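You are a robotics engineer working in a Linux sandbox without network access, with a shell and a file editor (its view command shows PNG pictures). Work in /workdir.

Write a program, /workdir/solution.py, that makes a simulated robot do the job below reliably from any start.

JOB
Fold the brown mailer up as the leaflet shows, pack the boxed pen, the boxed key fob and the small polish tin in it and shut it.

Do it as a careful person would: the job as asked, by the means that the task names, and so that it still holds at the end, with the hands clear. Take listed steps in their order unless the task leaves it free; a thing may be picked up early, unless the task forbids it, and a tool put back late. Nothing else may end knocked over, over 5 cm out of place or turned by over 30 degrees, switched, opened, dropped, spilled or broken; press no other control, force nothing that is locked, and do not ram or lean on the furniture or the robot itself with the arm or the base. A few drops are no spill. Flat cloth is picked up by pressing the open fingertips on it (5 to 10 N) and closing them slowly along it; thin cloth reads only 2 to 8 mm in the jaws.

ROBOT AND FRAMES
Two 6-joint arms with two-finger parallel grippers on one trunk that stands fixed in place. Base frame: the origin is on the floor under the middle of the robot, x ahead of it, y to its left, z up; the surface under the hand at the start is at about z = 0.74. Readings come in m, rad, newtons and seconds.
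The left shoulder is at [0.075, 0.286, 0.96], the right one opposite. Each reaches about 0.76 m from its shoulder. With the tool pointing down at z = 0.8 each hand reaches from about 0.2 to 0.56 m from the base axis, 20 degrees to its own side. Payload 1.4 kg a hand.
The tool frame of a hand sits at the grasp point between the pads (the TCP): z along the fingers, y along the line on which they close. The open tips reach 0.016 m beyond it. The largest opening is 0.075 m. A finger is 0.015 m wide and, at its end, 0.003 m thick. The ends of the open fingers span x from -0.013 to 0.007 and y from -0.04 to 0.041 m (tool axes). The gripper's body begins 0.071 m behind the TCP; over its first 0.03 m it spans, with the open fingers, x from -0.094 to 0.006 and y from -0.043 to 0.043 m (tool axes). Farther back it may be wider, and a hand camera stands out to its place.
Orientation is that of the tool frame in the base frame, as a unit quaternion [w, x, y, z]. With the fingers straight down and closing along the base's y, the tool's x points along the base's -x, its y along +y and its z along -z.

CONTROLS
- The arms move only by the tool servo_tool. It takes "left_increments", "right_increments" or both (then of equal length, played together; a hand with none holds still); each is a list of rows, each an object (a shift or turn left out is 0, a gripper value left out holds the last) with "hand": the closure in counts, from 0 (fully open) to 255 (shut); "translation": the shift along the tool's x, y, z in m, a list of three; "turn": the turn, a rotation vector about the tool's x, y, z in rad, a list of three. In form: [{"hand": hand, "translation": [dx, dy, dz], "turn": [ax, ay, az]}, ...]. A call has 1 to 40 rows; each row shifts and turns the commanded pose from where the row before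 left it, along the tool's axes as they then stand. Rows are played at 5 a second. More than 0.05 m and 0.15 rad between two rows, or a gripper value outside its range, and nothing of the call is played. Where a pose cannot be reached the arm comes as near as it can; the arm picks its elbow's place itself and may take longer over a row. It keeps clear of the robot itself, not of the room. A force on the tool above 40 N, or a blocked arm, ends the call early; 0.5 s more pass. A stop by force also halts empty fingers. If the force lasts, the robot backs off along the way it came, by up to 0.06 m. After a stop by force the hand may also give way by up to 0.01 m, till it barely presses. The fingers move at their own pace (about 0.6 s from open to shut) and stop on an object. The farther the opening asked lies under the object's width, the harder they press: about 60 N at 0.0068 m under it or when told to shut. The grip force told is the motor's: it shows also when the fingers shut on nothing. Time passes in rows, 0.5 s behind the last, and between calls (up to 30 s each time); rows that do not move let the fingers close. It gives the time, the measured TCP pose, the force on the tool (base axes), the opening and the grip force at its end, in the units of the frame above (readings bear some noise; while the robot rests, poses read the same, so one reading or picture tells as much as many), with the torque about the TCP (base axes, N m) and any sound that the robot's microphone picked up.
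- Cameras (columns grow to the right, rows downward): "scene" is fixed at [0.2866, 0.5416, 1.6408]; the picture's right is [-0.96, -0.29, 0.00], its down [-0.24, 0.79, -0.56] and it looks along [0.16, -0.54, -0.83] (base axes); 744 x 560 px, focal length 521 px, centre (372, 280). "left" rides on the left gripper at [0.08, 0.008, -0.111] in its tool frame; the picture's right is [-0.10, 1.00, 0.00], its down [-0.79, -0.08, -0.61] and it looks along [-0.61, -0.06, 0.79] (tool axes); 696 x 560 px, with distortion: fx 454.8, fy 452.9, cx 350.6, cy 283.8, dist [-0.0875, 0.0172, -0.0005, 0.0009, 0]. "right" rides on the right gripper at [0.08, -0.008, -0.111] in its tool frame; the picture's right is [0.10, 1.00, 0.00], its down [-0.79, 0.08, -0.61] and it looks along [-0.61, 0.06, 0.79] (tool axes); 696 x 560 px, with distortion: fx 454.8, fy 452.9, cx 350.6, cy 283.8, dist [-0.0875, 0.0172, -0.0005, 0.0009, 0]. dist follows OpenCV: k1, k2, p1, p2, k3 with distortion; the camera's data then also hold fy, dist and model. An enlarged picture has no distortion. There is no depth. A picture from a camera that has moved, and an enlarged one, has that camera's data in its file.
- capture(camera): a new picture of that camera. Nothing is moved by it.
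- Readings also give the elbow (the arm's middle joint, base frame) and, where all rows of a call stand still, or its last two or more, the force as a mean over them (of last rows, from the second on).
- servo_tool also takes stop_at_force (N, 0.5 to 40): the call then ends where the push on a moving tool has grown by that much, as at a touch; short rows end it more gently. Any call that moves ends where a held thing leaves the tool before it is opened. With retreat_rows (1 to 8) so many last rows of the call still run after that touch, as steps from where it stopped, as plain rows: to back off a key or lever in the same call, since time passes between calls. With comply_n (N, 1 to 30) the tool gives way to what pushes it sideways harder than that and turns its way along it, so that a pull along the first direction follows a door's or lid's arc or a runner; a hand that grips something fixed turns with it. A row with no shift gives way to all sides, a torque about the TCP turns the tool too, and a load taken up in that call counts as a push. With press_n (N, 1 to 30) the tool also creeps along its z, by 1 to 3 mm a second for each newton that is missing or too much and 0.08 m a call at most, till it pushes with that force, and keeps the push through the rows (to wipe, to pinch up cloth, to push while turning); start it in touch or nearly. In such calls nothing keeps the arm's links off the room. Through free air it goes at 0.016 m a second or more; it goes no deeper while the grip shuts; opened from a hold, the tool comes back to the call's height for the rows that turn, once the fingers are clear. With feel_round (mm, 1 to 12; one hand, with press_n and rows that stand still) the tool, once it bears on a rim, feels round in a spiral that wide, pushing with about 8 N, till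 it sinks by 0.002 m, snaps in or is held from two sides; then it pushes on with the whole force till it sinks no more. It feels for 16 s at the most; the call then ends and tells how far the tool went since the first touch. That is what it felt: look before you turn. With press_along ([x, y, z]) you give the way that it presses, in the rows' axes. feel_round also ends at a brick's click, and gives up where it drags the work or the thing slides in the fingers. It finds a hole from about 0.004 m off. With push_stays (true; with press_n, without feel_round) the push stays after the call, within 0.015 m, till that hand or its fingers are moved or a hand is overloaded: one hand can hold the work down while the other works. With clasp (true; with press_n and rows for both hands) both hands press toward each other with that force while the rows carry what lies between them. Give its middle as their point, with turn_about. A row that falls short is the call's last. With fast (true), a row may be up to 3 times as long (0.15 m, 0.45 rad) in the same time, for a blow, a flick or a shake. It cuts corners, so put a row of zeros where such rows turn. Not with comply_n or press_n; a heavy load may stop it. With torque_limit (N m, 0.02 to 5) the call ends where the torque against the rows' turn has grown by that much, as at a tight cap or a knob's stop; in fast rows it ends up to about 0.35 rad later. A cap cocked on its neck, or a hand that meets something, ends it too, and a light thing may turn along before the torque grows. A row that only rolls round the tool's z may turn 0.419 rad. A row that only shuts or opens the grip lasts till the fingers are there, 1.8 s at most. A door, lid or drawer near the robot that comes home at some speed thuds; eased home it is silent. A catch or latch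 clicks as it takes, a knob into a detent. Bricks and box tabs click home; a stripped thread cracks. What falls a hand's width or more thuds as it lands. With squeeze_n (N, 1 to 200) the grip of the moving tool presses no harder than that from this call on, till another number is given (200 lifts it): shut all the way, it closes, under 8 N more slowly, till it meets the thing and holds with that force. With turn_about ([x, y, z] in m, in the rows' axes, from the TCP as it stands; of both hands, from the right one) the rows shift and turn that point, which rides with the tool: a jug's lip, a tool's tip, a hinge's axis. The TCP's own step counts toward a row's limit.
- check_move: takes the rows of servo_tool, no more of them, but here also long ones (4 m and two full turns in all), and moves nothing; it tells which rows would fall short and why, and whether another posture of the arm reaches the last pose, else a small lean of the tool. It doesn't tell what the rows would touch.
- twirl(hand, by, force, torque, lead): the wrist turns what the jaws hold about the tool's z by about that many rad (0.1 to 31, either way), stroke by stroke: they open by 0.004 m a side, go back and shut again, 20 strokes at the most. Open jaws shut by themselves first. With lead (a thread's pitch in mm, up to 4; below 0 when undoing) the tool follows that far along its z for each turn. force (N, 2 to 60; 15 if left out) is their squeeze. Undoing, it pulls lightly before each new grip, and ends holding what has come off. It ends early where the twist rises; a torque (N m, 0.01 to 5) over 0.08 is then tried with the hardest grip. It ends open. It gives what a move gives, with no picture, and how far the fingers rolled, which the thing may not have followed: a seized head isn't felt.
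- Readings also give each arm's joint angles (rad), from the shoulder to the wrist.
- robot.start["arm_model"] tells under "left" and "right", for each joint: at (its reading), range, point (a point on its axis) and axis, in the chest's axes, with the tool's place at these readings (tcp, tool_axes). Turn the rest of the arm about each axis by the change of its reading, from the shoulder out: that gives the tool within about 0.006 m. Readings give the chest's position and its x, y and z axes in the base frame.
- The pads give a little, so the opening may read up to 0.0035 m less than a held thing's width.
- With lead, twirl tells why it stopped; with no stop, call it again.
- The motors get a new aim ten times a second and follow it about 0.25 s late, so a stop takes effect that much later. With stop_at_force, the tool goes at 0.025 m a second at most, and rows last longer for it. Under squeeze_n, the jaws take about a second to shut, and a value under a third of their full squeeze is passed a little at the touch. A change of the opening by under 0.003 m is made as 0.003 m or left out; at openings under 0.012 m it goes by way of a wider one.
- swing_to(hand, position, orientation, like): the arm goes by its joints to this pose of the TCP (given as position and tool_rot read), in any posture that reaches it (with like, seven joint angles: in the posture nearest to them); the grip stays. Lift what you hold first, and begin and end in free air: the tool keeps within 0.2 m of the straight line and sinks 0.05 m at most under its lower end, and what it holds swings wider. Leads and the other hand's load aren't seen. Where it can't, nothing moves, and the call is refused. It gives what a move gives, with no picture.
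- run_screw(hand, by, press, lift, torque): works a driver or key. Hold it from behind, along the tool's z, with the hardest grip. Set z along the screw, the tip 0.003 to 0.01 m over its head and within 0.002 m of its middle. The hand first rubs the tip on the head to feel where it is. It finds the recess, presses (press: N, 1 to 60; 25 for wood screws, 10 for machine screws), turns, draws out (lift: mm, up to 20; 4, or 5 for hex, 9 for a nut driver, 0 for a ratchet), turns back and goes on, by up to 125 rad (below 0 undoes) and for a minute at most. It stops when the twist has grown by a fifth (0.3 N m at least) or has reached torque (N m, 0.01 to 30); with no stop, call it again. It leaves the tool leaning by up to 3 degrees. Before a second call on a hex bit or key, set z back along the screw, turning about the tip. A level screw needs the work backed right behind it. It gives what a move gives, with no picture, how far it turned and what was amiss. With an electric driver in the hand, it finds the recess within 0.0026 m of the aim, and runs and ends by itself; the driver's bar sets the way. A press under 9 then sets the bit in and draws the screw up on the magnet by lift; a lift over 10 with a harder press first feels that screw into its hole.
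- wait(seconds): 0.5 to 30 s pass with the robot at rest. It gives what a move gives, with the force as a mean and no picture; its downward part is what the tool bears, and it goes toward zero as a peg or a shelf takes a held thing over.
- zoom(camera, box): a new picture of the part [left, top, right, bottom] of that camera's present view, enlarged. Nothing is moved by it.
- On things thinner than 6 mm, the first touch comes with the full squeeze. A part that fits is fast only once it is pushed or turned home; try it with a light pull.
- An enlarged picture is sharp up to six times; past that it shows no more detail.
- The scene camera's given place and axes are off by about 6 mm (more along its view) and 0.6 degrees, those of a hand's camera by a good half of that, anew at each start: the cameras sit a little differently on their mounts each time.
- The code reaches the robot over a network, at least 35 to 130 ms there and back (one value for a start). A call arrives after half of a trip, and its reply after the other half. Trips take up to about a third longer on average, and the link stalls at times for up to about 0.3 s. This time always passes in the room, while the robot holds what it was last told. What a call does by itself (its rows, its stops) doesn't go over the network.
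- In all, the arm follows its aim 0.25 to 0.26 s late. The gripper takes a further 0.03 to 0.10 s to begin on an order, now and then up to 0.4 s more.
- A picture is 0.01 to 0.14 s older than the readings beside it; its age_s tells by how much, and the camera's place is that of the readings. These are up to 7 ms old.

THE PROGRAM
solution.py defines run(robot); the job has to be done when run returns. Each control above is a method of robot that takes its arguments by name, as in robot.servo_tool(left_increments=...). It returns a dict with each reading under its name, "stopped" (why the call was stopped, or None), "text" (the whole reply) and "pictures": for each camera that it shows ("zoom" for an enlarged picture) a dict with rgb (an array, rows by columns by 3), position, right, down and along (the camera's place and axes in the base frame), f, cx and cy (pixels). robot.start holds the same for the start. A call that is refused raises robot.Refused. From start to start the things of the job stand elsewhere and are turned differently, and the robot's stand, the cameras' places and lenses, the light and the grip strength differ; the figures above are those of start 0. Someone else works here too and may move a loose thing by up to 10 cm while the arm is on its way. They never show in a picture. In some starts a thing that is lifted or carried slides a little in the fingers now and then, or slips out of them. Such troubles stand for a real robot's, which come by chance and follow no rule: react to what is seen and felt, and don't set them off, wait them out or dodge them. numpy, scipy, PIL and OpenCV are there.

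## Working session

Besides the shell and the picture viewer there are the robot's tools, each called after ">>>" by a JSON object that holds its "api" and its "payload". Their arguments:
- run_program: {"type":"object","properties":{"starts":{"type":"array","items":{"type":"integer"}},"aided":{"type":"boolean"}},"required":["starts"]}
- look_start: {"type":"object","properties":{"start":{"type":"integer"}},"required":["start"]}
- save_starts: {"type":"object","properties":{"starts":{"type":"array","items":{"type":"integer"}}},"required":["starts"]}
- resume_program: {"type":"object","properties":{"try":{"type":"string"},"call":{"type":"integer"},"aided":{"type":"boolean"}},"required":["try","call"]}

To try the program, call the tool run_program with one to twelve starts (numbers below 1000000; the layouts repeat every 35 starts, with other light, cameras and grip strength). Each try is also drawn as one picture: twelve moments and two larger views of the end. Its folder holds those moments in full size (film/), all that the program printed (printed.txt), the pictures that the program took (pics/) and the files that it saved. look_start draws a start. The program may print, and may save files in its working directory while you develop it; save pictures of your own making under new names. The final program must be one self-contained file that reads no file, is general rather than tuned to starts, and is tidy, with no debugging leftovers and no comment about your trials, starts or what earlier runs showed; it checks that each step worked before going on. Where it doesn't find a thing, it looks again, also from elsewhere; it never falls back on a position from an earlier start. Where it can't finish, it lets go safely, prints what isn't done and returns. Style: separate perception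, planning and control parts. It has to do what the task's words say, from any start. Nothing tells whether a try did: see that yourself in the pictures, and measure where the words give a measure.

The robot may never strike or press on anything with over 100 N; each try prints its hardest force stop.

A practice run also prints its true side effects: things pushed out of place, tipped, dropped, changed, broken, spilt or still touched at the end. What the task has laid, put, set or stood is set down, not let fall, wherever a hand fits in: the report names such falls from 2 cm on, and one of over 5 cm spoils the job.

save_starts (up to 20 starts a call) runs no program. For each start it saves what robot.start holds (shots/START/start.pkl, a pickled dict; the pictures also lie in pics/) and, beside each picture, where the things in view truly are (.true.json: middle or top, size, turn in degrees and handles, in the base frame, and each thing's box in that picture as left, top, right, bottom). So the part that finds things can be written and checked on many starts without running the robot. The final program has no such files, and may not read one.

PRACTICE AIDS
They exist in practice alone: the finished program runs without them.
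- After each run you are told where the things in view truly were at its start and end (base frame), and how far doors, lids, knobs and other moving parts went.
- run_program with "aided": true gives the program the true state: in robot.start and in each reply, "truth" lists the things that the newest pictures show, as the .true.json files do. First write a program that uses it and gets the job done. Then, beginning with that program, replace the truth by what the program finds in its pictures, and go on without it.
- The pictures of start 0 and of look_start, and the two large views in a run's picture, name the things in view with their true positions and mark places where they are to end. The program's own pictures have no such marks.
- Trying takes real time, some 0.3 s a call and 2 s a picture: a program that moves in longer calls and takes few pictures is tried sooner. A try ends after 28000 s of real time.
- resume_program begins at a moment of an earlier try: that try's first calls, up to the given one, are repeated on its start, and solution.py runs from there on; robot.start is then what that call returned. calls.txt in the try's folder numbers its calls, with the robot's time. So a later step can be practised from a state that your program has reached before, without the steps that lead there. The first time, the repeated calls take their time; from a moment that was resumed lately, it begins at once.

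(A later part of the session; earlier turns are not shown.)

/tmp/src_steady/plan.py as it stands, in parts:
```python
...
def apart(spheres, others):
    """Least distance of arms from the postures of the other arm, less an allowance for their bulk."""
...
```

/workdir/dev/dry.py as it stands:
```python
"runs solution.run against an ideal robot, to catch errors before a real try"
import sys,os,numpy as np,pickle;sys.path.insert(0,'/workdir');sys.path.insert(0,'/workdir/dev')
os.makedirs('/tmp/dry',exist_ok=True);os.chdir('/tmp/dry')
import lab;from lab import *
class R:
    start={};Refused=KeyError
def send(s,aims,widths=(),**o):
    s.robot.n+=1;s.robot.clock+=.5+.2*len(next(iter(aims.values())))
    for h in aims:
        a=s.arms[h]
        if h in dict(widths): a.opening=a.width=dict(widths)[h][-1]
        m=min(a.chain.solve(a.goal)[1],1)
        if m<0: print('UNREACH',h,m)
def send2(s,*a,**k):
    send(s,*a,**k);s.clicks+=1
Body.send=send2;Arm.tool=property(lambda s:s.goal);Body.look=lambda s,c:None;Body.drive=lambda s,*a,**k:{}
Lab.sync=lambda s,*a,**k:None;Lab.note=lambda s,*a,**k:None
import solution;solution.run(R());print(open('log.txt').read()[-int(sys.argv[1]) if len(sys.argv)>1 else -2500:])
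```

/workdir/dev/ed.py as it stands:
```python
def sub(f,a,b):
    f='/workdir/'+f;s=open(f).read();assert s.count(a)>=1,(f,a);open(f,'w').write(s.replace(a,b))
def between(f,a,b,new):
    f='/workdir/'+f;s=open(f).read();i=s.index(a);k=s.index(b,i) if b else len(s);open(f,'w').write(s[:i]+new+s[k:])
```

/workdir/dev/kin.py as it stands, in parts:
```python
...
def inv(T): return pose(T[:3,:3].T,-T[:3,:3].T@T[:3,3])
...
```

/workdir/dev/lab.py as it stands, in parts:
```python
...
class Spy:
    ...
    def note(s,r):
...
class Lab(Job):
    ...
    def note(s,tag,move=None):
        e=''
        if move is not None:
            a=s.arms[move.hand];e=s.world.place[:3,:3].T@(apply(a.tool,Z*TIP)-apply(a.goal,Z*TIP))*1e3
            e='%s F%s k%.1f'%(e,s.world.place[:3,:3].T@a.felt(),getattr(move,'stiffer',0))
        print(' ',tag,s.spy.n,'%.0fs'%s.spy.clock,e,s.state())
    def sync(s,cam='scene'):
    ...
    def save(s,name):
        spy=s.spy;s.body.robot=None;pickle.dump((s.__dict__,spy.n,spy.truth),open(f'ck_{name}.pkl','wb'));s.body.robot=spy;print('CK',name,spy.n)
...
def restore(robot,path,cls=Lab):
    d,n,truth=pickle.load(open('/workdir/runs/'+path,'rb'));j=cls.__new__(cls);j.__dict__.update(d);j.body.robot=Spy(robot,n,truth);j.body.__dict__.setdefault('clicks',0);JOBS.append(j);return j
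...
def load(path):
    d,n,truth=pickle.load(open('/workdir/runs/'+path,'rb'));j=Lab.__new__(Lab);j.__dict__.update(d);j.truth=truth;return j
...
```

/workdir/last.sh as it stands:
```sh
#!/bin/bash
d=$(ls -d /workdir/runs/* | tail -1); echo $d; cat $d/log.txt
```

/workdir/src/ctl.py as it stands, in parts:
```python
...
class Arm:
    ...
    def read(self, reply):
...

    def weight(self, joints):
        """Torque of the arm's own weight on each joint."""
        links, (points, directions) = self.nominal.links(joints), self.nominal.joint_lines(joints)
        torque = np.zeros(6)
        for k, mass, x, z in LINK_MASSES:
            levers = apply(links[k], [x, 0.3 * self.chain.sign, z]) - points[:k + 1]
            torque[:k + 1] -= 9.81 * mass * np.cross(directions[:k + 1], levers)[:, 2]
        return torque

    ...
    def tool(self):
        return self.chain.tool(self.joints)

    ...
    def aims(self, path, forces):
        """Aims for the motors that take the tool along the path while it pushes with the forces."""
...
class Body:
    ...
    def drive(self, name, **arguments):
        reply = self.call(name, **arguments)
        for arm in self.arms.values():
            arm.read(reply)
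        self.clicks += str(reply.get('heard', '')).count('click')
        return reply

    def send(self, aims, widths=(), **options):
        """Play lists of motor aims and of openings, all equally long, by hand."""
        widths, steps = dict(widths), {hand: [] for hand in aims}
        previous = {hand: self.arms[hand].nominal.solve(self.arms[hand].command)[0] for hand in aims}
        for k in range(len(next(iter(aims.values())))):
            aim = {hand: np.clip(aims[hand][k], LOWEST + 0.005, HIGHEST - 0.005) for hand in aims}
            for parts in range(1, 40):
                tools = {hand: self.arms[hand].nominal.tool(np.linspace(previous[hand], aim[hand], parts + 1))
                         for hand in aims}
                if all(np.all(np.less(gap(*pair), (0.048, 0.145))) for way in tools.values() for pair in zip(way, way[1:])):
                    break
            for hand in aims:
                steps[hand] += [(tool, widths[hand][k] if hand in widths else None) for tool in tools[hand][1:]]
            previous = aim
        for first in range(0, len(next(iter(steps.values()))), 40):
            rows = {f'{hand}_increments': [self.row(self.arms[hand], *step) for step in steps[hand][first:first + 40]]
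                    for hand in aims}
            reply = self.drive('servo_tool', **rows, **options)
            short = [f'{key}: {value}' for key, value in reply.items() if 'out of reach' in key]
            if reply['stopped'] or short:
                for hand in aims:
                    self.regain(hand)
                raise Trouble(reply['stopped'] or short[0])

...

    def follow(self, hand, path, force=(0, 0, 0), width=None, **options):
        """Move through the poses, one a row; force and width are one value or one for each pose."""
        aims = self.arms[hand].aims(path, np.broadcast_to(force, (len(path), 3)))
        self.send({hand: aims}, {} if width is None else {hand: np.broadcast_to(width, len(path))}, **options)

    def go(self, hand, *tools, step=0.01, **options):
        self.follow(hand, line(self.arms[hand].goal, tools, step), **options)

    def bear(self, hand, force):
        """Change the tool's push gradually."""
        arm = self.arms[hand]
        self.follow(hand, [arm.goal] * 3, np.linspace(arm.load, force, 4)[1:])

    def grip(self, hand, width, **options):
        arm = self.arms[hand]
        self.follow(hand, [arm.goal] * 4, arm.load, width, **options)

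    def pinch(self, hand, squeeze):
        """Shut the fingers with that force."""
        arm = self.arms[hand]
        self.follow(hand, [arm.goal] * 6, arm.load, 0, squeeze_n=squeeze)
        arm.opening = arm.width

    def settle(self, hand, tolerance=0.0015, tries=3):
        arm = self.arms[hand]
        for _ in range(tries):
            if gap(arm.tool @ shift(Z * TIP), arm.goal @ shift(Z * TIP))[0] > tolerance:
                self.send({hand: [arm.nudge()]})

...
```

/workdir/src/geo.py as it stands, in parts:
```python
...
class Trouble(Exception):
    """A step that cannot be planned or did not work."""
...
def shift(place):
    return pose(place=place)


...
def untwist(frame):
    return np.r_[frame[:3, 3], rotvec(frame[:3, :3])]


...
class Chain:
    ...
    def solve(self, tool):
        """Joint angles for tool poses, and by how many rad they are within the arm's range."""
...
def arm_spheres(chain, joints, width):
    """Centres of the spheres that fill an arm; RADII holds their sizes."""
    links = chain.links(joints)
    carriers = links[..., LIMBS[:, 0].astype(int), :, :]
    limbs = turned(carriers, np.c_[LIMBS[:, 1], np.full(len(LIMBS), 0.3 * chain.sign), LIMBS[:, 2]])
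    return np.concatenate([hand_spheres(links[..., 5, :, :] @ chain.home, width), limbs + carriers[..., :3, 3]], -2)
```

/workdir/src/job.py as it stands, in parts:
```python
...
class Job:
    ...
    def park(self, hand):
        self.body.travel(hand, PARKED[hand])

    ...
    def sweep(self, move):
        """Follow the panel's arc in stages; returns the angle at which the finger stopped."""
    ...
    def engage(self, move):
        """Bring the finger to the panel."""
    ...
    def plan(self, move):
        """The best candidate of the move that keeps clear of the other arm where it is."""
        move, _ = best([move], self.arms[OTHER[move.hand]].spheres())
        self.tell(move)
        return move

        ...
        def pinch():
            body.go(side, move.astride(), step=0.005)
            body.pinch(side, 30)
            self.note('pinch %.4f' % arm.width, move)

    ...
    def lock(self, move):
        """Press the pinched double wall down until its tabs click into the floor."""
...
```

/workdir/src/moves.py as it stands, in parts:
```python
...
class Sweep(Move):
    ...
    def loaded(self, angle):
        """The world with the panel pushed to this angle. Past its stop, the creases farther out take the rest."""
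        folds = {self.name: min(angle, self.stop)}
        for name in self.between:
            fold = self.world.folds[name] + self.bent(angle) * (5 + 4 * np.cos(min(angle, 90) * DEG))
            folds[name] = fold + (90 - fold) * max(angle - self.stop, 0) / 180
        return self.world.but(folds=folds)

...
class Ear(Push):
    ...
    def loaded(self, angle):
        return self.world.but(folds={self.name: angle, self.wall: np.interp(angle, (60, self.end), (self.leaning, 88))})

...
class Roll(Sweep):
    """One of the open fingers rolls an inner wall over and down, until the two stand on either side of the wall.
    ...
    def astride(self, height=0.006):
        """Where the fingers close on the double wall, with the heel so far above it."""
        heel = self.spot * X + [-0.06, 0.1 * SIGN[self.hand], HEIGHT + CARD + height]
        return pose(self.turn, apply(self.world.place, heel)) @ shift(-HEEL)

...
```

>>> {"api": "resume_program", "payload": {"try": "runs/074_start17", "call": 498, "aided": true}}

```text
start 17: the program ran to its end; ended at 956 s after 75 calls; force stops 0; side effects: mb box left side is still touched; mb box left inner is still touched; picture: runs/075_start17/film.png
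truly, at the start (base frame, m): brown mailer middle [0.341, 0.09, 0.741], turned -69.0 degrees; boxed pen middle [0.413, -0.265, 0.766], turned -139.0 degrees; brown mailer inside top [0.345, 0.092, 0.743], turned -69.0 degrees; boxed key fob middle [0.37, -0.329, 0.766], turned -139.0 degrees; small polish tin middle [0.29, -0.226, 0.766], turned -139.0 degrees; brown mailer front wall middle [0.251, 0.055, 0.741], turned to 0.0 degrees (shut 90.0, open 0.0); order board middle [0.365, -0.267, 0.749], turned -139.0 degrees; brown mailer right front ear middle [0.299, -0.064, 0.741], turned to -0.0 degrees (shut 90.0, open 0.0); brown mailer right outer wall middle [0.392, -0.039, 0.741], turned to 0.0 degrees (shut 90.0, open 0.0); brown mailer left front ear middle [0.206, 0.174, 0.741], turned to -0.0 degrees (shut 90.0, open 0.0); brown mailer right inner wall middle [0.42, -0.111, 0.741], turned to 0.0 degrees (shut 90.0, open 0.0); brown mailer right wall top middle [0.406, -0.076, 0.741], turned to 0.0 degrees (shut 90.0, open 0.0); brown mailer back wall middle [0.432, 0.125, 0.741], turned to -0.0 degrees (shut 90.0, open 0.0); brown mailer left outer wall middle [0.291, 0.219, 0.741], turned to 0.0 degrees (shut 90.0, open 0.0); brown mailer right back ear middle [0.477, 0.006, 0.741], turned to 0.0 degrees (shut 90.0, open 0.0); brown mailer left wall top middle [0.276, 0.256, 0.741], turned to 0.0 degrees (shut 90.0, open 0.0)
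truly, at the end (base frame, m): brown mailer middle [0.457, 0.142, 0.743], turned -86.0 degrees; boxed pen middle [0.413, -0.265, 0.766], turned -139.0 degrees; brown mailer left outer wall middle [0.45, 0.245, 0.778], turned to 89.9 degrees (shut 90.0, open 0.0); brown mailer right wall top middle [0.464, 0.043, 0.816], turned to 86.0 degrees (shut 90.0, open 0.0); brown mailer left wall top middle [0.45, 0.243, 0.814], turned to 72.5 degrees (shut 90.0, open 0.0); brown mailer right inner wall middle [0.463, 0.046, 0.781], turned to 93.4 degrees (shut 90.0, open 0.0); brown mailer right outer wall middle [0.464, 0.039, 0.78], turned to 89.6 degrees (shut 90.0, open 0.0); brown mailer right back ear middle [0.499, 0.045, 0.78], turned to 89.5 degrees (shut 90.0, open 0.0); brown mailer right lid wing middle [0.523, 0.029, 0.875], turned to -0.1 degrees (shut 90.0, open 0.0); brown mailer right front ear middle [0.428, 0.04, 0.78], turned to 89.5 degrees (shut 90.0, open 0.0); brown mailer left lid wing middle [0.507, 0.266, 0.873], turned to 1.2 degrees (shut 90.0, open 0.0); brown mailer back wall middle [0.52, 0.147, 0.779], turned to 87.5 degrees (shut 90.0, open 0.0); brown mailer front wall middle [0.394, 0.138, 0.778], turned to 87.6 degrees (shut 90.0, open 0.0); brown mailer lid middle [0.515, 0.147, 0.874], turned to 8.1 degrees (shut 90.0, open 0.0); brown mailer tuck flap middle [0.506, 0.148, 0.965], turned to -0.2 degrees (shut 90.0, open 0.0); order board middle [0.365, -0.267, 0.749], turned -139.0 degrees
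truly, parts that move: brown mailer front wall turns from 90 (shut) to 0 (open) degrees: 0 at the start, 0 to 87.8 on the way, 87.6 at the end; brown mailer right front ear turns from 90 (shut) to 0 (open) degrees: -0 at the start, -0 to 102.9 on the way, 89.5 at the end; brown mailer right outer wall turns from 90 (shut) to 0 (open) degrees: 0 at the start, 0 to 93.1 on the way, 89.6 at the end; brown mailer left front ear turns from 90 (shut) to 0 (open) degrees: -0 at the start, -0 to 101.6 on the way, 89.6 at the end; brown mailer right inner wall turns from 90 (shut) to 0 (open) degrees: 0 at the start, 0 to 123.5 on the way, 93.4 at the end; brown mailer right wall top turns from 90 (shut) to 0 (open) degrees: 0 at the start, 0 to 91 on the way, 86 at the end; brown mailer back wall turns from 90 (shut) to 0 (open) degrees: -0 at the start, -0 to 87.7 on the way, 87.5 at the end; brown mailer left outer wall turns from 90 (shut) to 0 (open) degrees: 0 at the start, 0 to 92.8 on the way, 89.9 at the end
EXC Trouble('the left inner wall does not go down')
```

```bash
cd /workdir; ./last.sh | cut -c1-190
```

```text
/workdir/runs/075_start17
  moved 502 854s  (0.443 0.145 0.743 y4 t1) FW~88 BW=87 L~7 LFE=86 LBE=82 LOW=40 RFE=90 RBE=90 ROW=90 RWT=91 RIW=90
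CK moved 502
Roll left left outer wall 228 z [ 7.1 -0.  -7.1] x [-7.1  0.  -7.1] spot [ 15. 228.   0.] f0.00 
  in 508 865s [ 4.3 10.7  6. ] F[ 1.9 -1.3 -3. ] k1.0 (0.450 0.140 0.741 y2 t0) FW=88 BW=87 L=8 LFE~86 LBE~82 LOW=45 RFE=90 RBE=90 ROW=90 RWT=91 RIW=90
  stage 509 867s [2.6 3.3 4.2] F[ 0.9 -0.8 -2.2] k1.0 (0.450 0.140 0.742 y3 t0) FW=88 BW=87 L=8 LFE~86 LBE~82 LOW=67 LWT=2 LIW=2 RFE=90 RBE=90 ROW=90 RWT=91 RIW=90
  stage 510 869s [ 0.8 -1.2  2.5] F[ 2.3 -0.9 -3.7] k1.3 (0.450 0.140 0.742 y3 t0) FW~88 BW=87 L~8 LFE=89 LBE=89 LOW=86 LWT=4 LIW=4 RFE=90 RBE=90 ROW=90 RWT=91 RIW=90
  stage 511 870s [-0.6 -3.6  5.5] F[ 5.8 -1.9 -6.6] k1.1 (0.450 0.139 0.741 y3 t0) FW~87 BW=87 L~8 LFE=90 LBE=90 LOW=90 LWT=11 LIW=10 RFE=90 RBE=90 ROW=90 RWT=91 RIW=90
  stage 512 872s [ 0.5 -2.5  4.7] F[ 2.1 -0.9 -5.1] k1.0 (0.450 0.139 0.741 y3 t0) FW~87 BW=87 L~8 LFE=90 LBE=90 LOW=90 LWT=33 LIW=14 RFE=90 RBE=90 ROW=90 RWT=91 RIW=90
  stage 513 874s [-4.5  4.2 -1.5] F[ 1.  -0.8 -3.5] k1.2 (0.450 0.139 0.741 y3 t0) FW~87 BW=87 L~8 LFE=90 LBE=90 LOW=90 LWT=70 LIW=12 RFE=90 RBE=90 ROW=90 RWT=91 RIW=90
  stage 514 875s [-2.6  3.3  1.1] F[ 1.7 -0.2 -5. ] k1.1 (0.450 0.139 0.741 y3 t0) FW~87 BW=87 L~8 LFE=89 LBE=89 LOW=88 LWT=98 LIW=15 RFE=90 RBE=90 ROW=90 RWT=91 RIW=90
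  stage 515 877s [-0.7  4.5  3.3] F[ 1.5  1.5 -4.5] k1.2 (0.450 0.139 0.741 y3 t0) FW~87 BW=87 L~8 LFE=90 LBE=89 LOW=89 LWT=98 LIW=48 RFE=90 RBE=90 ROW=90 RWT=91 RIW=90
  settled 517 878s [-1.4  3.8 -1.7] F[ 0.5  0.9 -3.3] k1.1 (0.450 0.139 0.741 y3 t0) FW~87 BW=87 L~8 LFE=90 LBE=90 LOW=89 LWT=98 LIW=54 RFE=90 RBE=90 ROW=90 RWT=91 RIW=90
  pinch 0.0211 519 884s [ 5.3 -7.9  7.1] F[ 0.2  2.7 -0.9] k1.1 (0.450 0.141 0.742 y3 t0) FW~89 BW=87 L~8 LFE=90 LBE=90 LOW=89 LWT=96 LIW=67 RFE=90 RBE=90 ROW=90 RWT=91 RIW=90
Tug right back wall 92 z [ 8.2  0.  -5.7] x [-5.7  0.  -8.2] spot [ 107.  -134.     1.5] f0.00 
  grasp 0.0091 523 890s [-1.8 -0.6  1.2] F[ 1.5  0.5 -1.3] k1.0 (0.451 0.140 0.742 y3 t0) FW~89 BW=87 L~8 LFE=90 LBE=90 LOW=89 LWT=92 LIW=72 RFE=90 RBE=90 ROW=90 RWT=90 RIW=90
  drawn 525 894s [3.3 1.7 7.2] F[ -1.5   0.3 -12.9] k1.0 (0.451 0.140 0.742 y3 t0) FW~89 BW=87 L~8 LFE=90 LBE=90 LOW=89 LWT=91 LIW=74 RFE=90 RBE=90 ROW=90 RWT=90 RIW=90
  pinch 0.0195 527 896s [ 6.9 -7.9  7.9] F[-0.4  2.7 -0.2] k1.1 (0.451 0.140 0.742 y3 t0) FW~89 BW=87 L~8 LFE=90 LBE=90 LOW=89 LWT=90 LIW=75 RFE=90 RBE=90 ROW=90 RWT=90 RIW=90
  off 532 901s [ 1.5 -0.4 -0.9] F[ 1.5  0.6 -2. ] k1.0 (0.452 0.140 0.742 y3 t0) FW=88 BW=87 L=8 LFE=90 LBE~90 LOW=89 LWT=88 LIW~78 RFE=90 RBE=90 ROW=90 RWT=89 RIW=91
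Tug right back wall 92 z [ 8.2  0.  -5.7] x [-5.7  0.  -8.2] spot [ 107.  -134.     1.5] f0.00 
  grasp 0.0092 537 908s [-1.5 -2.  -0.9] F[-0.3 -0.8  0.2] k1.0 (0.453 0.139 0.742 y3 t0) FW=88 BW=88 L=8 LFE=90 LBE~90 LOW=89 LWT=84 LIW~78 RFE=90 RBE=90 ROW=90 RWT=89 RIW=91
  drawn 539 912s [3.1 1.7 5.3] F[ -2.2   0.3 -10.2] k1.0 (0.453 0.139 0.742 y2 t0) FW=88 BW=88 L=8 LFE=90 LBE~90 LOW=89 LWT=82 LIW~78 RFE=90 RBE=90 ROW=90 RWT=89 RIW=91
  pinch 0.0170 541 914s [ 8.3 -8.   8.6] F[-1.   2.8  0.4] k1.1 (0.453 0.139 0.742 y2 t0) FW=88 BW=88 L=8 LFE=90 LBE~90 LOW=89 LWT=82 LIW~78 RFE=90 RBE=90 ROW=90 RWT=89 RIW=91
  off 546 920s [-0.1 -1.4 -3.6] F[ 0.3  0.1 -0.1] k1.0 (0.453 0.139 0.742 y2 t0) FW=88 BW=88 L=8 LFE=90 LBE~90 LOW=89 LWT=80 LIW~78 RFE=90 RBE=90 ROW=90 RWT=88 RIW=92
Tug right back wall 92 z [ 8.2  0.  -5.7] x [-5.7  0.  -8.2] spot [ 107.  -134.     1.5] f0.00 
  grasp 0.0092 550 926s [-1.4 -0.6 -0.4] F[ 1.3  1.2 -1.8] k1.0 (0.454 0.140 0.742 y3 t0) FW=88 BW=88 L=8 LFE=90 LBE~90 LOW=89 LWT=77 LIW~78 RFE=90 RBE=90 ROW=90 RWT=88 RIW=92
  drawn 552 929s [3.3 1.9 5.5] F[ -2.2   0.  -11.7] k1.0 (0.454 0.140 0.742 y3 t0) FW=88 BW=88 L=8 LFE=90 LBE~90 LOW=89 LWT=76 LIW~78 RFE=90 RBE=90 ROW=90 RWT=88 RIW=92
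  pinch 0.0146 554 932s [ 9.7 -7.8  9.3] F[ 0.8  1.  -1. ] k1.1 (0.454 0.140 0.742 y2 t0) FW=88 BW=88 L=8 LFE=90 LBE~90 LOW=89 LWT=75 LIW~78 RFE=90 RBE=90 ROW=90 RWT=88 RIW=92
  off 559 937s [-1.  -0.8 -1.5] F[ 2.1  0.7 -2.3] k1.0 (0.455 0.139 0.742 y2 t0) FW=88 BW=88 L=8 LFE=90 LBE~90 LOW=89 LWT=73 LIW~78 RFE=90 RBE=90 ROW=90 RWT=87 RIW=92
Tug right back wall 92 z [ 8.2  0.  -5.7] x [-5.7 -0.  -8.2] spot [ 107.  -134.     1.5] f0.00 
  grasp 0.0092 564 944s [-2.2 -0.3  0.2] F[ 0.1 -0.1  0. ] k1.0 (0.455 0.139 0.742 y3 t1) FW=88 BW=88 L=8 LFE=90 LBE~90 LOW=90 LWT=70 LIW~78 RFE=90 RBE=90 ROW=90 RWT=87 RIW=93
  drawn 566 948s [2.1 3.  6. ] F[ -1.9  -0.3 -11.6] k1.0 (0.455 0.139 0.742 y3 t1) FW=88 BW=88 L=8 LFE=90 LBE~90 LOW=90 LWT=70 LIW~78 RFE=90 RBE=90 ROW=90 RWT=87 RIW=93
  pinch 0.0099 568 952s [10.1 -5.9  8.3] F[-1.6  0.7  0.1] k1.1 (0.455 0.139 0.742 y3 t0) FW=88 BW=88 L=8 LFE=90 LBE~90 LOW=90 LWT=70 LIW~78 RFE=90 RBE=90 ROW=90 RWT=87 RIW=93
  off 573 956s [ 0.2  0.8 -2.4] F[ 0.8 -0.3 -0.6] k1.0 (0.457 0.143 0.742 y4 t0) FW=88 BW=88 L=8 LFE~90 LBE~90 LOW=90 LWT=69 LIW~78 RFE=90 RBE=90 ROW=90 RWT=86 RIW=93
CK fail 573
  File "/workdir/dev/lab.py", line 77, in g
    try: f(robot)
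         ~^^^^^^^
  File "solution.py", line 8, in run
    m2=j.plan(Roll('left',w.but()));j.m2=m2;j.roll(m2);j.save('pinched2');j.lock(m2)
                                            ~~~~~~^^^^
  File "/workdir/src/job.py", line 266, in roll
    raise Trouble(f'the {side} inner wall does not go down')
geo.Trouble: the left inner wall does not go down

real 215
```

```bash
cd /workdir; cat > solution.py <<'E'
import sys; sys.path.insert(0,'/workdir/dev')
from lab import *
@quiet
def run(robot):
    j=restore(robot,'075_start17/ck_moved.pkl');w=j.world;b=j.body;a=j.arms['left']
    m=j.plan(Roll('left',w.but()));j.m2=m;j.engage(m);j.sweep(m);j.save('swept')
    b.go('left',m.astride(),step=.005)
    for k in range(8):
        b.pinch('left',60);j.note('pinch %.4f'%a.width,m)
        if a.width<.0105: break
    w.folds=m.loaded(270).folds
    j.save('pinched2');j.lock(m)
    b.bear('right',0*Z)
    for h in HANDS:
        b.grip(h,.05,squeeze_n=200);b.go(h,shift(Z*.075)@j.arms[h].goal);j.sync();j.park(h)
    j.sync();j.note('end');j.save('tray')
E
python3 dev/dry.py
```

```text
Roll left left outer wall 228 z [ 7.1 -0.  -7.1] x [-7.1  0.  -7.1] spot [ 15. 228.   0.] f0.00 
CK swept 513
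CK pinched2 515
CK tray 527
real 1
```

>>> {"api": "resume_program", "payload": {"try": "runs/075_start17", "call": 502, "aided": true}}

```text
start 17: the program ran to its end; ended at 921 s after 43 calls; force stops 1, the hardest at 68 N; side effects: mb box right side is still touched; mb box right inner is still touched; mb box left roll is still touched; picture: runs/076_start17/film.png
truly, at the start (base frame, m): brown mailer middle [0.341, 0.09, 0.741], turned -69.0 degrees; boxed pen middle [0.413, -0.265, 0.766], turned -139.0 degrees; brown mailer inside top [0.345, 0.092, 0.743], turned -69.0 degrees; boxed key fob middle [0.37, -0.329, 0.766], turned -139.0 degrees; small polish tin middle [0.29, -0.226, 0.766], turned -139.0 degrees; brown mailer front wall middle [0.251, 0.055, 0.741], turned to 0.0 degrees (shut 90.0, open 0.0); order board middle [0.365, -0.267, 0.749], turned -139.0 degrees; brown mailer right front ear middle [0.299, -0.064, 0.741], turned to -0.0 degrees (shut 90.0, open 0.0); brown mailer right outer wall middle [0.392, -0.039, 0.741], turned to 0.0 degrees (shut 90.0, open 0.0); brown mailer left front ear middle [0.206, 0.174, 0.741], turned to -0.0 degrees (shut 90.0, open 0.0); brown mailer right inner wall middle [0.42, -0.111, 0.741], turned to 0.0 degrees (shut 90.0, open 0.0); brown mailer right wall top middle [0.406, -0.076, 0.741], turned to 0.0 degrees (shut 90.0, open 0.0); brown mailer back wall middle [0.432, 0.125, 0.741], turned to -0.0 degrees (shut 90.0, open 0.0); brown mailer left outer wall middle [0.291, 0.219, 0.741], turned to 0.0 degrees (shut 90.0, open 0.0); brown mailer right back ear middle [0.477, 0.006, 0.741], turned to 0.0 degrees (shut 90.0, open 0.0); brown mailer left wall top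 middle [0.276, 0.256, 0.741], turned to 0.0 degrees (shut 90.0, open 0.0)
truly, at the end (base frame, m): brown mailer middle [0.45, 0.14, 0.741], turned -87.0 degrees; boxed pen middle [0.413, -0.265, 0.766], turned -139.0 degrees; brown mailer inside top [0.454, 0.141, 0.743], turned -87.0 degrees; brown mailer left inner wall middle [0.445, 0.237, 0.777], turned to 84.9 degrees (shut 90.0, open 0.0); brown mailer left outer wall middle [0.444, 0.244, 0.777], turned to 89.6 degrees (shut 90.0, open 0.0); brown mailer right back ear middle [0.491, 0.043, 0.776], turned to 89.5 degrees (shut 90.0, open 0.0); brown mailer right outer wall middle [0.457, 0.037, 0.777], turned to 89.7 degrees (shut 90.0, open 0.0); brown mailer right inner wall middle [0.456, 0.044, 0.777], turned to 89.9 degrees (shut 90.0, open 0.0); brown mailer left front ear middle [0.41, 0.238, 0.776], turned to 89.5 degrees (shut 90.0, open 0.0); brown mailer left back ear middle [0.479, 0.242, 0.776], turned to 89.5 degrees (shut 90.0, open 0.0); brown mailer left wall top middle [0.444, 0.24, 0.812], turned to 94.5 degrees (shut 90.0, open 0.0); brown mailer right wall top middle [0.456, 0.04, 0.812], turned to 90.5 degrees (shut 90.0, open 0.0); brown mailer right front ear middle [0.422, 0.038, 0.776], turned to 89.5 degrees (shut 90.0, open 0.0); brown mailer right lid wing middle [0.513, 0.025, 0.872], turned to -0.1 degrees (shut 90.0, open 0.0); brown mailer back wall middle [0.512, 0.144, 0.777], turned to 88.9 degrees (shut 90.0, open 0.0); brown mailer left lid wing middle [0.498, 0.262, 0.872], turned to 1.2 degrees (shut 90.0, open 0.0)
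truly, parts that move: brown mailer front wall turns from 90 (shut) to 0 (open) degrees: 0 at the start, 0 to 87.7 on the way, 87.7 at the end; brown mailer right front ear turns from 90 (shut) to 0 (open) degrees: -0 at the start, -0 to 89.8 on the way, 89.5 at the end; brown mailer right outer wall turns from 90 (shut) to 0 (open) degrees: 0 at the start, 0 to 90.2 on the way, 89.7 at the end; brown mailer left front ear turns from 90 (shut) to 0 (open) degrees: -0 at the start, -0 to 90 on the way, 89.5 at the end; brown mailer right inner wall turns from 90 (shut) to 0 (open) degrees: 0 at the start, 0 to 89.9 on the way, 89.9 at the end; brown mailer right wall top turns from 90 (shut) to 0 (open) degrees: 0 at the start, 0 to 90.9 on the way, 90.5 at the end; brown mailer back wall turns from 90 (shut) to 0 (open) degrees: -0 at the start, -0 to 88.9 on the way, 88.9 at the end; brown mailer left outer wall turns from 90 (shut) to 0 (open) degrees: 0 at the start, 0 to 90.3 on the way, 89.6 at the end
EXC Trouble('stopped in row 1 (left hand): the force on the tool passed its limit at 68 N (the readings are from after the stop); the commanded pose is now the measured one')
```

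```bash
cd /workdir; ./last.sh | cut -c1-190 | tail -22
```

```text
CK pinched2 526
  press 24 0.0173 529 899s [11.2 -9.   9. ] F[ -1.4   2.5 -19.5] k1.2 (0.452 0.140 0.741 y2 t0) FW~88 BW=87 L~8 LFE=90 LBE=90 LOW=89 LWT=77 LIW=94 RFE=90 RBE=90 ROW=90 RWT=91 RIW=90
  loose 530 901s [11.3 -9.   9. ] F[ -1.4   2.5 -19.3] k1.2 (0.452 0.140 0.741 y2 t0) FW~88 BW=87 L~8 LFE=90 LBE=90 LOW=89 LWT=77 LIW=94 RFE=90 RBE=90 ROW=90 RWT=91 RIW=90
  again 0.0118 533 905s [ 6.  -6.2  6. ] F[-1.9  1.5  0. ] k1.2 (0.451 0.140 0.743 y3 t1) FW~88 BW=88 L~8 LFE=90 LBE=90 LOW=90 LWT=70 LIW=106 RFE=90 RBE=90 ROW=90 RWT=91 RIW=90
  press 30 0.0120 536 909s [ 6.1 -6.   5.5] F[  3.5   0.9 -28.9] k1.2 (0.451 0.140 0.741 y3 t0) FW~87 BW=88 L~8 LFE=90 LBE=90 LOW=90 LWT=70 LIW=107 RFE=90 RBE=90 ROW=90 RWT=90 RIW=90
  loose 537 911s [ 6.8 -5.9  5.7] F[  2.8   1.  -28.2] k1.2 (0.451 0.140 0.741 y3 t0) FW~87 BW=88 L~8 LFE=90 LBE=90 LOW=90 LWT=71 LIW=106 RFE=90 RBE=90 ROW=90 RWT=90 RIW=90
  again 0.0088 540 915s [ 1.1 -4.1  3.5] F[ 1.8  0.  -4. ] k1.2 (0.450 0.140 0.742 y4 t0) FW~88 BW=87 L~8 LFE=90 LBE=90 LOW=90 LWT=73 LIW=108 RFE=90 RBE=90 ROW=90 RWT=90 RIW=90
  press 35 0.0088 543 919s [ 3.9 -4.7  5.1] F[  7.4   0.  -38.6] k1.2 (0.450 0.140 0.741 y4 t0) FW~87 BW=87 L~8 LFE=90 LBE=90 LOW=90 LWT=74 LIW=106 RFE=90 RBE=90 ROW=90 RWT=90 RIW=90
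   SOUND 544 heard: click, click | click, click
   !! 544 stopped stopped in row 1 (left hand): the force on the tool passed its limit at 68 N (the readings are from after the stop); the commanded pose is now the measured one
CK fail 545
  File "/workdir/src/ctl.py", line 174, in grip
    self.follow(hand, [arm.goal] * 4, arm.load, width, **options)
    ~~~~~~~~~~~^^^^^^^^^^^^^^^^^^^^^^^^^^^^^^^^^^^^^^^^^^^^^^^^^^
  File "/workdir/src/ctl.py", line 162, in follow
    self.send({hand: aims}, {} if width is None else {hand: np.broadcast_to(width, len(path))}, **options)
    ~~~~~~~~~^^^^^^^^^^^^^^^^^^^^^^^^^^^^^^^^^^^^^^^^^^^^^^^^^^^^^^^^^^^^^^^^^^^^^^^^^^^^^^^^^^^^^^^^^^^^^
  File "/workdir/src/ctl.py", line 139, in send
    raise Trouble(reply['stopped'] or short[0])
geo.Trouble: stopped in row 1 (left hand): the force on the tool passed its limit at 68 N (the readings are from after the stop); the commanded pose is now the measured one

real 148
```

```bash
cd /workdir; ./last.sh | cut -c1-150 | sed -n 10,26p
```

```text
  stage 515 877s [-0.4  4.6  3. ] F[ 1.8  1.5 -4.6] k1.2 (0.450 0.139 0.741 y3 t0) FW~87 BW=87 L~8 LFE=90 LBE=89 LOW=89 LWT=98 LIW=49 RFE=90 RBE=90 RO
  settled 517 879s [-0.5  4.2 -1.2] F[-0.   1.3 -2.9] k1.2 (0.450 0.139 0.741 y3 t0) FW~87 BW=87 L~8 LFE=90 LBE=90 LOW=89 LWT=98 LIW=54 RFE=90 RBE=90 
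CK swept 517
  pinch 0.0195 519 882s [ 4.7 -7.8  6.6] F[ 0.2  2.8 -0.6] k1.2 (0.450 0.140 0.742 y3 t0) FW~89 BW=87 L~7 LFE=90 LBE=90 LOW=89 LWT=90 LIW=75 RFE=90 RB
  pinch 0.0191 520 884s [ 5.2 -7.8  6.9] F[-0.   2.8 -0.4] k1.2 (0.451 0.140 0.742 y2 t0) FW~88 BW=87 L~8 LFE=90 LBE=90 LOW=89 LWT=89 LIW=77 RFE=90 RB
  pinch 0.0187 521 886s [ 5.4 -7.8  7. ] F[-0.1  2.8 -0.3] k1.2 (0.451 0.140 0.742 y2 t0) FW~88 BW=87 L~8 LFE=90 LBE=90 LOW=89 LWT=87 LIW=79 RFE=90 RB
  pinch 0.0183 522 888s [ 5.5 -7.6  7.1] F[-0.2  2.8 -0.1] k1.2 (0.451 0.140 0.742 y2 t0) FW~89 BW=87 L~8 LFE=90 LBE=90 LOW=89 LWT=86 LIW=81 RFE=90 RB
  pinch 0.0177 523 889s [ 5.8 -7.5  7.2] F[-0.3  2.8  0. ] k1.2 (0.451 0.140 0.742 y2 t0) FW~89 BW=87 L~8 LFE=90 LBE=90 LOW=89 LWT=84 LIW=83 RFE=90 RB
  pinch 0.0172 524 891s [ 6.1 -7.4  7.4] F[-0.4  2.8  0. ] k1.2 (0.451 0.140 0.742 y2 t0) FW~88 BW=87 L~8 LFE=90 LBE=90 LOW=89 LWT=82 LIW=86 RFE=90 RB
  pinch 0.0165 525 893s [ 6.3 -7.3  7.5] F[-0.5  2.8  0.1] k1.2 (0.452 0.140 0.742 y2 t0) FW~88 BW=87 L~9 LFE=90 LBE=90 LOW=89 LWT=80 LIW=89 RFE=90 RB
  pinch 0.0156 526 895s [ 6.5 -7.2  7.6] F[-0.7  2.8  0.4] k1.2 (0.452 0.140 0.742 y2 t0) FW~88 BW=87 L~8 LFE=90 LBE=90 LOW=90 LWT=77 LIW=93 RFE=90 RB
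CK pinched2 526
  press 24 0.0173 529 899s [11.2 -9.   9. ] F[ -1.4   2.5 -19.5] k1.2 (0.452 0.140 0.741 y2 t0) FW~88 BW=87 L~8 LFE=90 LBE=90 LOW=89 LWT=77 LIW=94 RFE
  loose 530 901s [11.3 -9.   9. ] F[ -1.4   2.5 -19.3] k1.2 (0.452 0.140 0.741 y2 t0) FW~88 BW=87 L~8 LFE=90 LBE=90 LOW=89 LWT=77 LIW=94 RFE=90 RBE=90
  again 0.0118 533 905s [ 6.  -6.2  6. ] F[-1.9  1.5  0. ] k1.2 (0.451 0.140 0.743 y3 t1) FW~88 BW=88 L~8 LFE=90 LBE=90 LOW=90 LWT=70 LIW=106 RFE=90 R
  press 30 0.0120 536 909s [ 6.1 -6.   5.5] F[  3.5   0.9 -28.9] k1.2 (0.451 0.140 0.741 y3 t0) FW~87 BW=88 L~8 LFE=90 LBE=90 LOW=90 LWT=70 LIW=107 RF
  loose 537 911s [ 6.8 -5.9  5.7] F[  2.8   1.  -28.2] k1.2 (0.451 0.140 0.741 y3 t0) FW~87 BW=88 L~8 LFE=90 LBE=90 LOW=90 LWT=71 LIW=106 RFE=90 RBE=9
```

```bash
cd /workdir; cat > solution.py <<'E'
import sys; sys.path.insert(0,'/workdir/dev')
from lab import *
@quiet
def run(robot):
    j=restore(robot,'076_start17/ck_swept.pkl');w=j.world;b=j.body;a=j.arms['left'];m=j.m2
    out=w.place[:3,1]
    b.go('left',m.astride(.004),step=.005)
    for k in range(8):
        b.pinch('left',50);j.note('pinch %.4f'%a.width,m)
        if a.width<.0100: break
        b.grip('left',a.width+.008);b.settle('left',.002,1);j.note('   open %.4f'%a.width,m)
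    w.folds=m.loaded(270).folds
    j.save('pinched2')
    a.contact=HEEL
    b.bear('left',3*out);b.grip('left',.013);j.note('loose %.4f'%a.width,m)
    b.go('left',m.astride(-.002),step=.003,force=3*out);j.note('down',m)
    for f in (6,10,14,18,22,26,30,34):
        b.bear('left',3*out+f*m.thrust);j.note('press %d'%f,m)
        if b.clicks>2: break
    b.bear('left',0*Z);a.contact=Z*TIP
    b.bear('right',0*Z)
    for h in HANDS:
        b.grip(h,.05,squeeze_n=200);b.go(h,shift(Z*.075)@j.arms[h].goal);j.sync();j.park(h)
    j.sync();j.note('end');j.save('tray')
E
python3 dev/dry.py; python3 -c "
import sys;sys.path.insert(0,'dev')
from lab import *
print(load('076_start17/ck_swept.pkl').body.clicks)"
```

```text
CK pinched2 519
CK tray 531
real 0

2
```

>>> {"api": "resume_program", "payload": {"try": "runs/076_start17", "call": 517, "aided": true}}

```text
start 17: the program ran to its end; ended at 890 s after 7 calls; force stops 0; side effects: mb box right side is still touched; mb box right inner is still touched; mb box left inner is still touched; picture: runs/077_start17/film.png
truly, at the start (base frame, m): brown mailer middle [0.341, 0.09, 0.741], turned -69.0 degrees; boxed pen middle [0.413, -0.265, 0.766], turned -139.0 degrees; brown mailer inside top [0.345, 0.092, 0.743], turned -69.0 degrees; boxed key fob middle [0.37, -0.329, 0.766], turned -139.0 degrees; small polish tin middle [0.29, -0.226, 0.766], turned -139.0 degrees; brown mailer front wall middle [0.251, 0.055, 0.741], turned to 0.0 degrees (shut 90.0, open 0.0); order board middle [0.365, -0.267, 0.749], turned -139.0 degrees; brown mailer right front ear middle [0.299, -0.064, 0.741], turned to -0.0 degrees (shut 90.0, open 0.0); brown mailer right outer wall middle [0.392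, -0.039, 0.741], turned to 0.0 degrees (shut 90.0, open 0.0); brown mailer left front ear middle [0.206, 0.174, 0.741], turned to -0.0 degrees (shut 90.0, open 0.0); brown mailer right inner wall middle [0.42, -0.111, 0.741], turned to 0.0 degrees (shut 90.0, open 0.0); brown mailer right wall top middle [0.406, -0.076, 0.741], turned to 0.0 degrees (shut 90.0, open 0.0); brown mailer back wall middle [0.432, 0.125, 0.741], turned to -0.0 degrees (shut 90.0, open 0.0); brown mailer left outer wall middle [0.291, 0.219, 0.741], turned to 0.0 degrees (shut 90.0, open 0.0); brown mailer right back ear middle [0.477, 0.006, 0.741], turned to 0.0 degrees (shut 90.0, open 0.0); brown mailer left wall top middle [0.276, 0.256, 0.741], turned to 0.0 degrees (shut 90.0, open 0.0)
truly, at the end (base frame, m): brown mailer middle [0.451, 0.142, 0.741], turned -88.0 degrees; boxed pen middle [0.413, -0.265, 0.766], turned -139.0 degrees; brown mailer inside top [0.455, 0.142, 0.743], turned -88.0 degrees; brown mailer right back ear middle [0.49, 0.043, 0.777], turned to 89.5 degrees (shut 90.0, open 0.0); brown mailer left inner wall middle [0.447, 0.227, 0.78], turned to 72.5 degrees (shut 90.0, open 0.0); brown mailer left outer wall middle [0.446, 0.246, 0.777], turned to 88.9 degrees (shut 90.0, open 0.0); brown mailer right outer wall middle [0.455, 0.039, 0.777], turned to 89.6 degrees (shut 90.0, open 0.0); brown mailer right inner wall middle [0.455, 0.045, 0.777], turned to 89.6 degrees (shut 90.0, open 0.0); brown mailer left wall top middle [0.447, 0.243, 0.813], turned to 87.3 degrees (shut 90.0, open 0.0); brown mailer left back ear middle [0.482, 0.244, 0.777], turned to 89.4 degrees (shut 90.0, open 0.0); brown mailer left front ear middle [0.411, 0.241, 0.777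], turned to 89.5 degrees (shut 90.0, open 0.0); brown mailer right wall top middle [0.455, 0.042, 0.812], turned to 90.8 degrees (shut 90.0, open 0.0); brown mailer right front ear middle [0.42, 0.041, 0.777], turned to 89.5 degrees (shut 90.0, open 0.0); brown mailer right lid wing middle [0.515, 0.026, 0.872], turned to -0.1 degrees (shut 90.0, open 0.0); brown mailer back wall middle [0.514, 0.145, 0.777], turned to 87.3 degrees (shut 90.0, open 0.0); brown mailer left lid wing middle [0.504, 0.263, 0.872], turned to 1.3 degrees (shut 90.0, open 0.0)
truly, parts that move: brown mailer front wall turns from 90 (shut) to 0 (open) degrees: 0 at the start, 0 to 87.7 on the way, 87.7 at the end; brown mailer right front ear turns from 90 (shut) to 0 (open) degrees: -0 at the start, -0 to 89.6 on the way, 89.5 at the end; brown mailer right outer wall turns from 90 (shut) to 0 (open) degrees: 0 at the start, 0 to 89.9 on the way, 89.6 at the end; brown mailer left front ear turns from 90 (shut) to 0 (open) degrees: -0 at the start, -0 to 90 on the way, 89.5 at the end; brown mailer right inner wall turns from 90 (shut) to 0 (open) degrees: 0 at the start, 0 to 89.6 on the way, 89.6 at the end; brown mailer right wall top turns from 90 (shut) to 0 (open) degrees: 0 at the start, 0 to 90.9 on the way, 90.8 at the end; brown mailer back wall turns from 90 (shut) to 0 (open) degrees: -0 at the start, -0 to 87.3 on the way, 87.3 at the end; brown mailer left outer wall turns from 90 (shut) to 0 (open) degrees: 0 at the start, 0 to 90.3 on the way, 88.9 at the end
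EXC Trouble("left hand out of reach, approached as far as the arm can: row 1 (row 1: the arm can't take that pose from this posture; short by 0.0 m and 0.087 rad)")
```

```bash
cd /workdir; ./last.sh | cut -c1-150 | tail -32
```

```text
/workdir/runs/077_start17
  pinch 0.0207 519 883s [ 5.7 -8.1  7.9] F[ 0.9  2.6 -1.6] k1.2 (0.450 0.141 0.742 y3 t0) FW~89 BW=87 L~8 LFE=90 LBE=90 LOW=89 LWT=93 LIW=70 RFE=90 RB
     open 0.0289 521 886s [ 5.4 -6.4  6.5] F[ 2.   2.  -4.6] k1.2 (0.450 0.141 0.741 y3 t0) FW~88 BW=87 L~8 LFE=90 LBE=90 LOW=89 LWT=96 LIW=67 RFE=90 
  pinch 0.0195 522 887s [ 6.5 -7.9  7.2] F[-1.3  3.1  1.2] k1.2 (0.451 0.142 0.742 y2 t0) FW~88 BW=87 L~8 LFE=90 LBE=90 LOW=89 LWT=89 LIW=77 RFE=90 RB
   !! 523 left hand out of reach, approached as far as the arm can row 1 (row 1: the arm can't take that pose from this posture; short by 0.0 m and 0.
CK fail 524
  File "/workdir/src/ctl.py", line 174, in grip
    self.follow(hand, [arm.goal] * 4, arm.load, width, **options)
    ~~~~~~~~~~~^^^^^^^^^^^^^^^^^^^^^^^^^^^^^^^^^^^^^^^^^^^^^^^^^^
  File "/workdir/src/ctl.py", line 162, in follow
    self.send({hand: aims}, {} if width is None else {hand: np.broadcast_to(width, len(path))}, **options)
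    ~~~~~~~~~^^^^^^^^^^^^^^^^^^^^^^^^^^^^^^^^^^^^^^^^^^^^^^^^^^^^^^^^^^^^^^^^^^^^^^^^^^^^^^^^^^^^^^^^^^^^^
  File "/workdir/src/ctl.py", line 139, in send
    raise Trouble(reply['stopped'] or short[0])
geo.Trouble: left hand out of reach, approached as far as the arm can: row 1 (row 1: the arm can't take that pose from this posture; short by 0.0 m an

real 25
```

```bash
cd /workdir; cat > /tmp/t.py <<'E'
import sys;sys.path.insert(0,'/workdir/dev')
from lab import *
np.set_printoptions(precision=3)
for p in ('076_start17/ck_swept.pkl','076_start17/ck_pinched2.pkl','077_start17/ck_fail.pkl'):
  j=load(p)
  for h in HANDS:
    a=j.arms[h];print(h,a.motors,a.nominal.solve(a.command),a.lead)
  S=[arm_spheres(j.arms[h].nominal,j.arms[h].motors,.02) for h in HANDS];print(apart(*S))
E
python3 /tmp/t.py; tail -8 runs/077_start17/calls.txt | cut -c1-700
```

```text
left [ 0.178  0.312  2.525 -0.52   1.725  0.188] (array([ 0.19 ,  0.347,  2.508, -0.456,  1.769,  0.167]), np.float64(0.5456680993288598)) [ 1.  1. -1.  1.  1. -1.]
right [0.789 0.887 1.548 0.058 2.079 0.565] (array([0.779, 0.964, 1.57 , 0.159, 2.024, 0.56 ]), np.float64(0.5398479174107101)) [-1.  1. -1.  1. -1. -1.]
0.09843845987319946
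left [ 0.19   0.367  2.512 -0.604  1.691  0.223] (array([ 0.201,  0.391,  2.491, -0.595,  1.74 ,  0.215]), np.float64(0.5625340335974065)) [ 1.  1. -1. -1.  1.  1.]
right [0.787 0.889 1.546 0.054 2.075 0.567] (array([0.779, 0.964, 1.57 , 0.159, 2.024, 0.56 ]), np.float64(0.5398479174107101)) [-1.  1. -1.  1. -1. -1.]
0.09263509833812714
left [ 0.182  0.375  2.512 -0.613  1.663  0.215] (array([ 0.182,  0.376,  2.51 , -0.612,  1.665,  0.215]), np.float64(0.5440476663799108)) [0. 0. 0. 0. 0. 0.]
right [0.789 0.889 1.546 0.052 2.072 0.567] (array([0.779, 0.964, 1.57 , 0.159, 2.024, 0.56 ]), np.float64(0.5398479174107101)) [-1.  1. -1.  1. -1. -1.]
0.09236643040180206
517 878.8 s servo_tool
518 880.1 s servo_tool
519 883.3 s servo_tool
520 884.7 s servo_tool
521 885.5 s servo_tool
522 887.3 s servo_tool
523 889.4 s servo_tool
524 890.2 s swing_to
```

```bash
cd /workdir; grep -h -o "out of reach, approached.*" runs/*/log.txt runs/*/printed.txt 2>/dev/null | cut -c40-260 | sort | uniq -c | sort -rn | head -30
```

```text
      1 arm can: row 7 (row 7: the arm would meet the other arm; short by 0.018 m and 0.0 rad)
      1 arm can: row 3 (row 3: the arm would meet the robot's body; short by 0.019 m and 0.07 rad)")
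      1 arm can: row 3 (row 3: the arm would meet the robot's body; short by 0.019 m and 0.07 rad)
      1 arm can: row 3 (row 3: the arm would meet the robot's body; short by 0.016 m and 0.052 rad)")
      1 arm can: row 3 (row 3: the arm would meet the robot's body; short by 0.016 m and 0.052 rad)
      1 arm can: row 1 (row 1: the arm would meet the robot's body; short by 0.008 m and 0.035 rad)")
      1 arm can: row 1 (row 1: the arm would meet the robot's body; short by 0.008 m and 0.035 rad)
      1 arm can: row 1 (row 1: the arm can't take that pose from this posture; short by 0.0 m and 0.087 rad)")
      1 arm can: row 1 (row 1: the arm can't take that pose from this posture; short by 0.0 m and 0.087 rad)
      1 arm can', 'right_position', 'right_tool_rot', 'right_force', 'right_ft_torque', 'right_width', 'right_grip_force', 'right_joint angles', 'right_elbow', "left joints allow a turn about the tool's z of", 'chest position', '
      1 arm can row 3 (row 3: the arm would meet the robot's body; short by 0.016 m and 0.052 rad)
      1 arm can row 3 (row 3: the arm would meet the robot's body; short by 0.006 m and 0.017 rad)
      1 arm can row 1 (row 1: the arm can't take that pose from this posture; short by 0.0 m and 0.087 rad)
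```

```bash
cd /workdir; python3 - <<'E'
import sys;sys.path.insert(0,'dev')
from ed import *
s=open('src/ctl.py').read()
a=s.index("    def send(self");b=s.index("    def follow(self")
s=s[:a]+'''    def send(self, aims, widths=(), again=True, **options):
        """Play lists of motor aims and of openings, all equally long, by hand."""
        widths, steps = dict(widths), {hand: [] for hand in aims}
        previous = {hand: self.arms[hand].nominal.solve(self.arms[hand].command)[0] for hand in aims}
        for k in range(len(next(iter(aims.values())))):
            aim = {hand: np.clip(aims[hand][k], LOWEST + 0.005, HIGHEST - 0.005) for hand in aims}
            for parts in range(1, 40):
                tools = {hand: self.arms[hand].nominal.tool(np.linspace(previous[hand], aim[hand], parts + 1))
                         for hand in aims}
                if all(np.all(np.less(gap(*pair), (0.048, 0.145))) for way in tools.values() for pair in zip(way, way[1:])):
                    break
            for hand in aims:
                steps[hand] += [(tool, widths[hand][k] if hand in widths else None) for tool in tools[hand][1:]]
            previous = aim
        for first in range(0, len(next(iter(steps.values()))), 40):
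            rows = {f'{hand}_increments': [self.row(self.arms[hand], *step) for step in steps[hand][first:first + 40]]
                    for hand in aims}
            reply = self.drive('servo_tool', **rows, **options)
            short = [f'{key}: {value}' for key, value in reply.items() if 'out of reach' in key]
            if reply['stopped'] or short:
                wanted = {hand: [self.arms[hand].nominal.solve(self.arms[hand].command)[0]] for hand in aims}
                near = all(gap(self.arms[hand].command, self.arms[hand].reading)[0] < 0.05 for hand in aims)
                for hand in aims:
                    self.regain(hand)
                if again and near and not reply['stopped']:
                    self.send(wanted, again=False)
                    continue
                for hand in aims:
                    self.arms[hand].relax()
                raise Trouble(reply['stopped'] or short[0])

    @staticmethod
    def row(arm, tool, width):
        step, arm.command = untwist(inv(arm.command) @ tool), tool
        row = {'translation': step[:3].tolist(), 'turn': step[3:].tolist()}
        if width is not None:
            row['hand'], arm.opening = int(round(255 * (1 - width / OPEN))), width
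        return row

    def regain(self, hand):
        """After a call that ended early or fell short, make the commanded pose a known one again."""
        arm = self.arms[hand]
        arm.command = arm.reading
        x, y, z, w = Rotation.from_matrix(arm.command[:3, :3]).as_quat()
        with suppress(Trouble):
            self.drive('swing_to', hand=hand, position=arm.command[:3, 3].tolist(), orientation=[w, x, y, z])

'''+s[b:]
s=s.replace('''    def weight(self, joints):''','''    def relax(self):
        """Take the present pose for the goal, with no load."""
        self.load, self.lead = np.zeros(3), np.zeros(6)
        self.goal = self.tool

    def weight(self, joints):''')
s=s.replace('''    def pinch(self, hand, squeeze):
        """Shut the fingers with that force."""
        arm = self.arms[hand]
        self.follow(hand, [arm.goal] * 6,''','''    def pinch(self, hand, squeeze, rows=6):
        """Shut the fingers with that force."""
        arm = self.arms[hand]
        self.follow(hand, [arm.goal] * rows,''')
open('src/ctl.py','w').write(s)
E
cat > solution.py <<'E'
import sys; sys.path.insert(0,'/workdir/dev')
from lab import *
@quiet
def run(robot):
    j=restore(robot,'076_start17/ck_swept.pkl');w=j.world;b=j.body;a=j.arms['left'];m=j.m2
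    out=w.place[:3,1]
    b.go('left',m.astride(.004),step=.005);j.note('astride',m)
    b.grip('left',.032);j.note('32',m)
    b.settle('left',.002,3);j.note('settled',m)
    for k in range(12):
        b.pinch('left',60,12);j.note('pinch %.4f'%a.width,m)
        if a.width<.0100: break
    w.folds=m.loaded(270).folds
    j.save('pinched2')
    a.contact=HEEL
    b.bear('left',3*out);b.grip('left',.013);j.note('loose %.4f'%a.width,m)
    b.go('left',m.astride(-.002),step=.003,force=3*out);j.note('down',m)
    for f in (6,10,14,18,22,26,30,34):
        b.bear('left',3*out+f*m.thrust);j.note('press %d'%f,m)
        if b.clicks>2: break
    b.bear('left',0*Z);a.contact=Z*TIP
    b.bear('right',0*Z)
    for h in HANDS:
        b.grip(h,.05,squeeze_n=200);b.go(h,shift(Z*.075)@j.arms[h].goal);j.sync();j.park(h)
    j.sync();j.note('end');j.save('tray')
E
python3 dev/dry.py
```

```text
CK pinched2 520
CK tray 532
real 1
```

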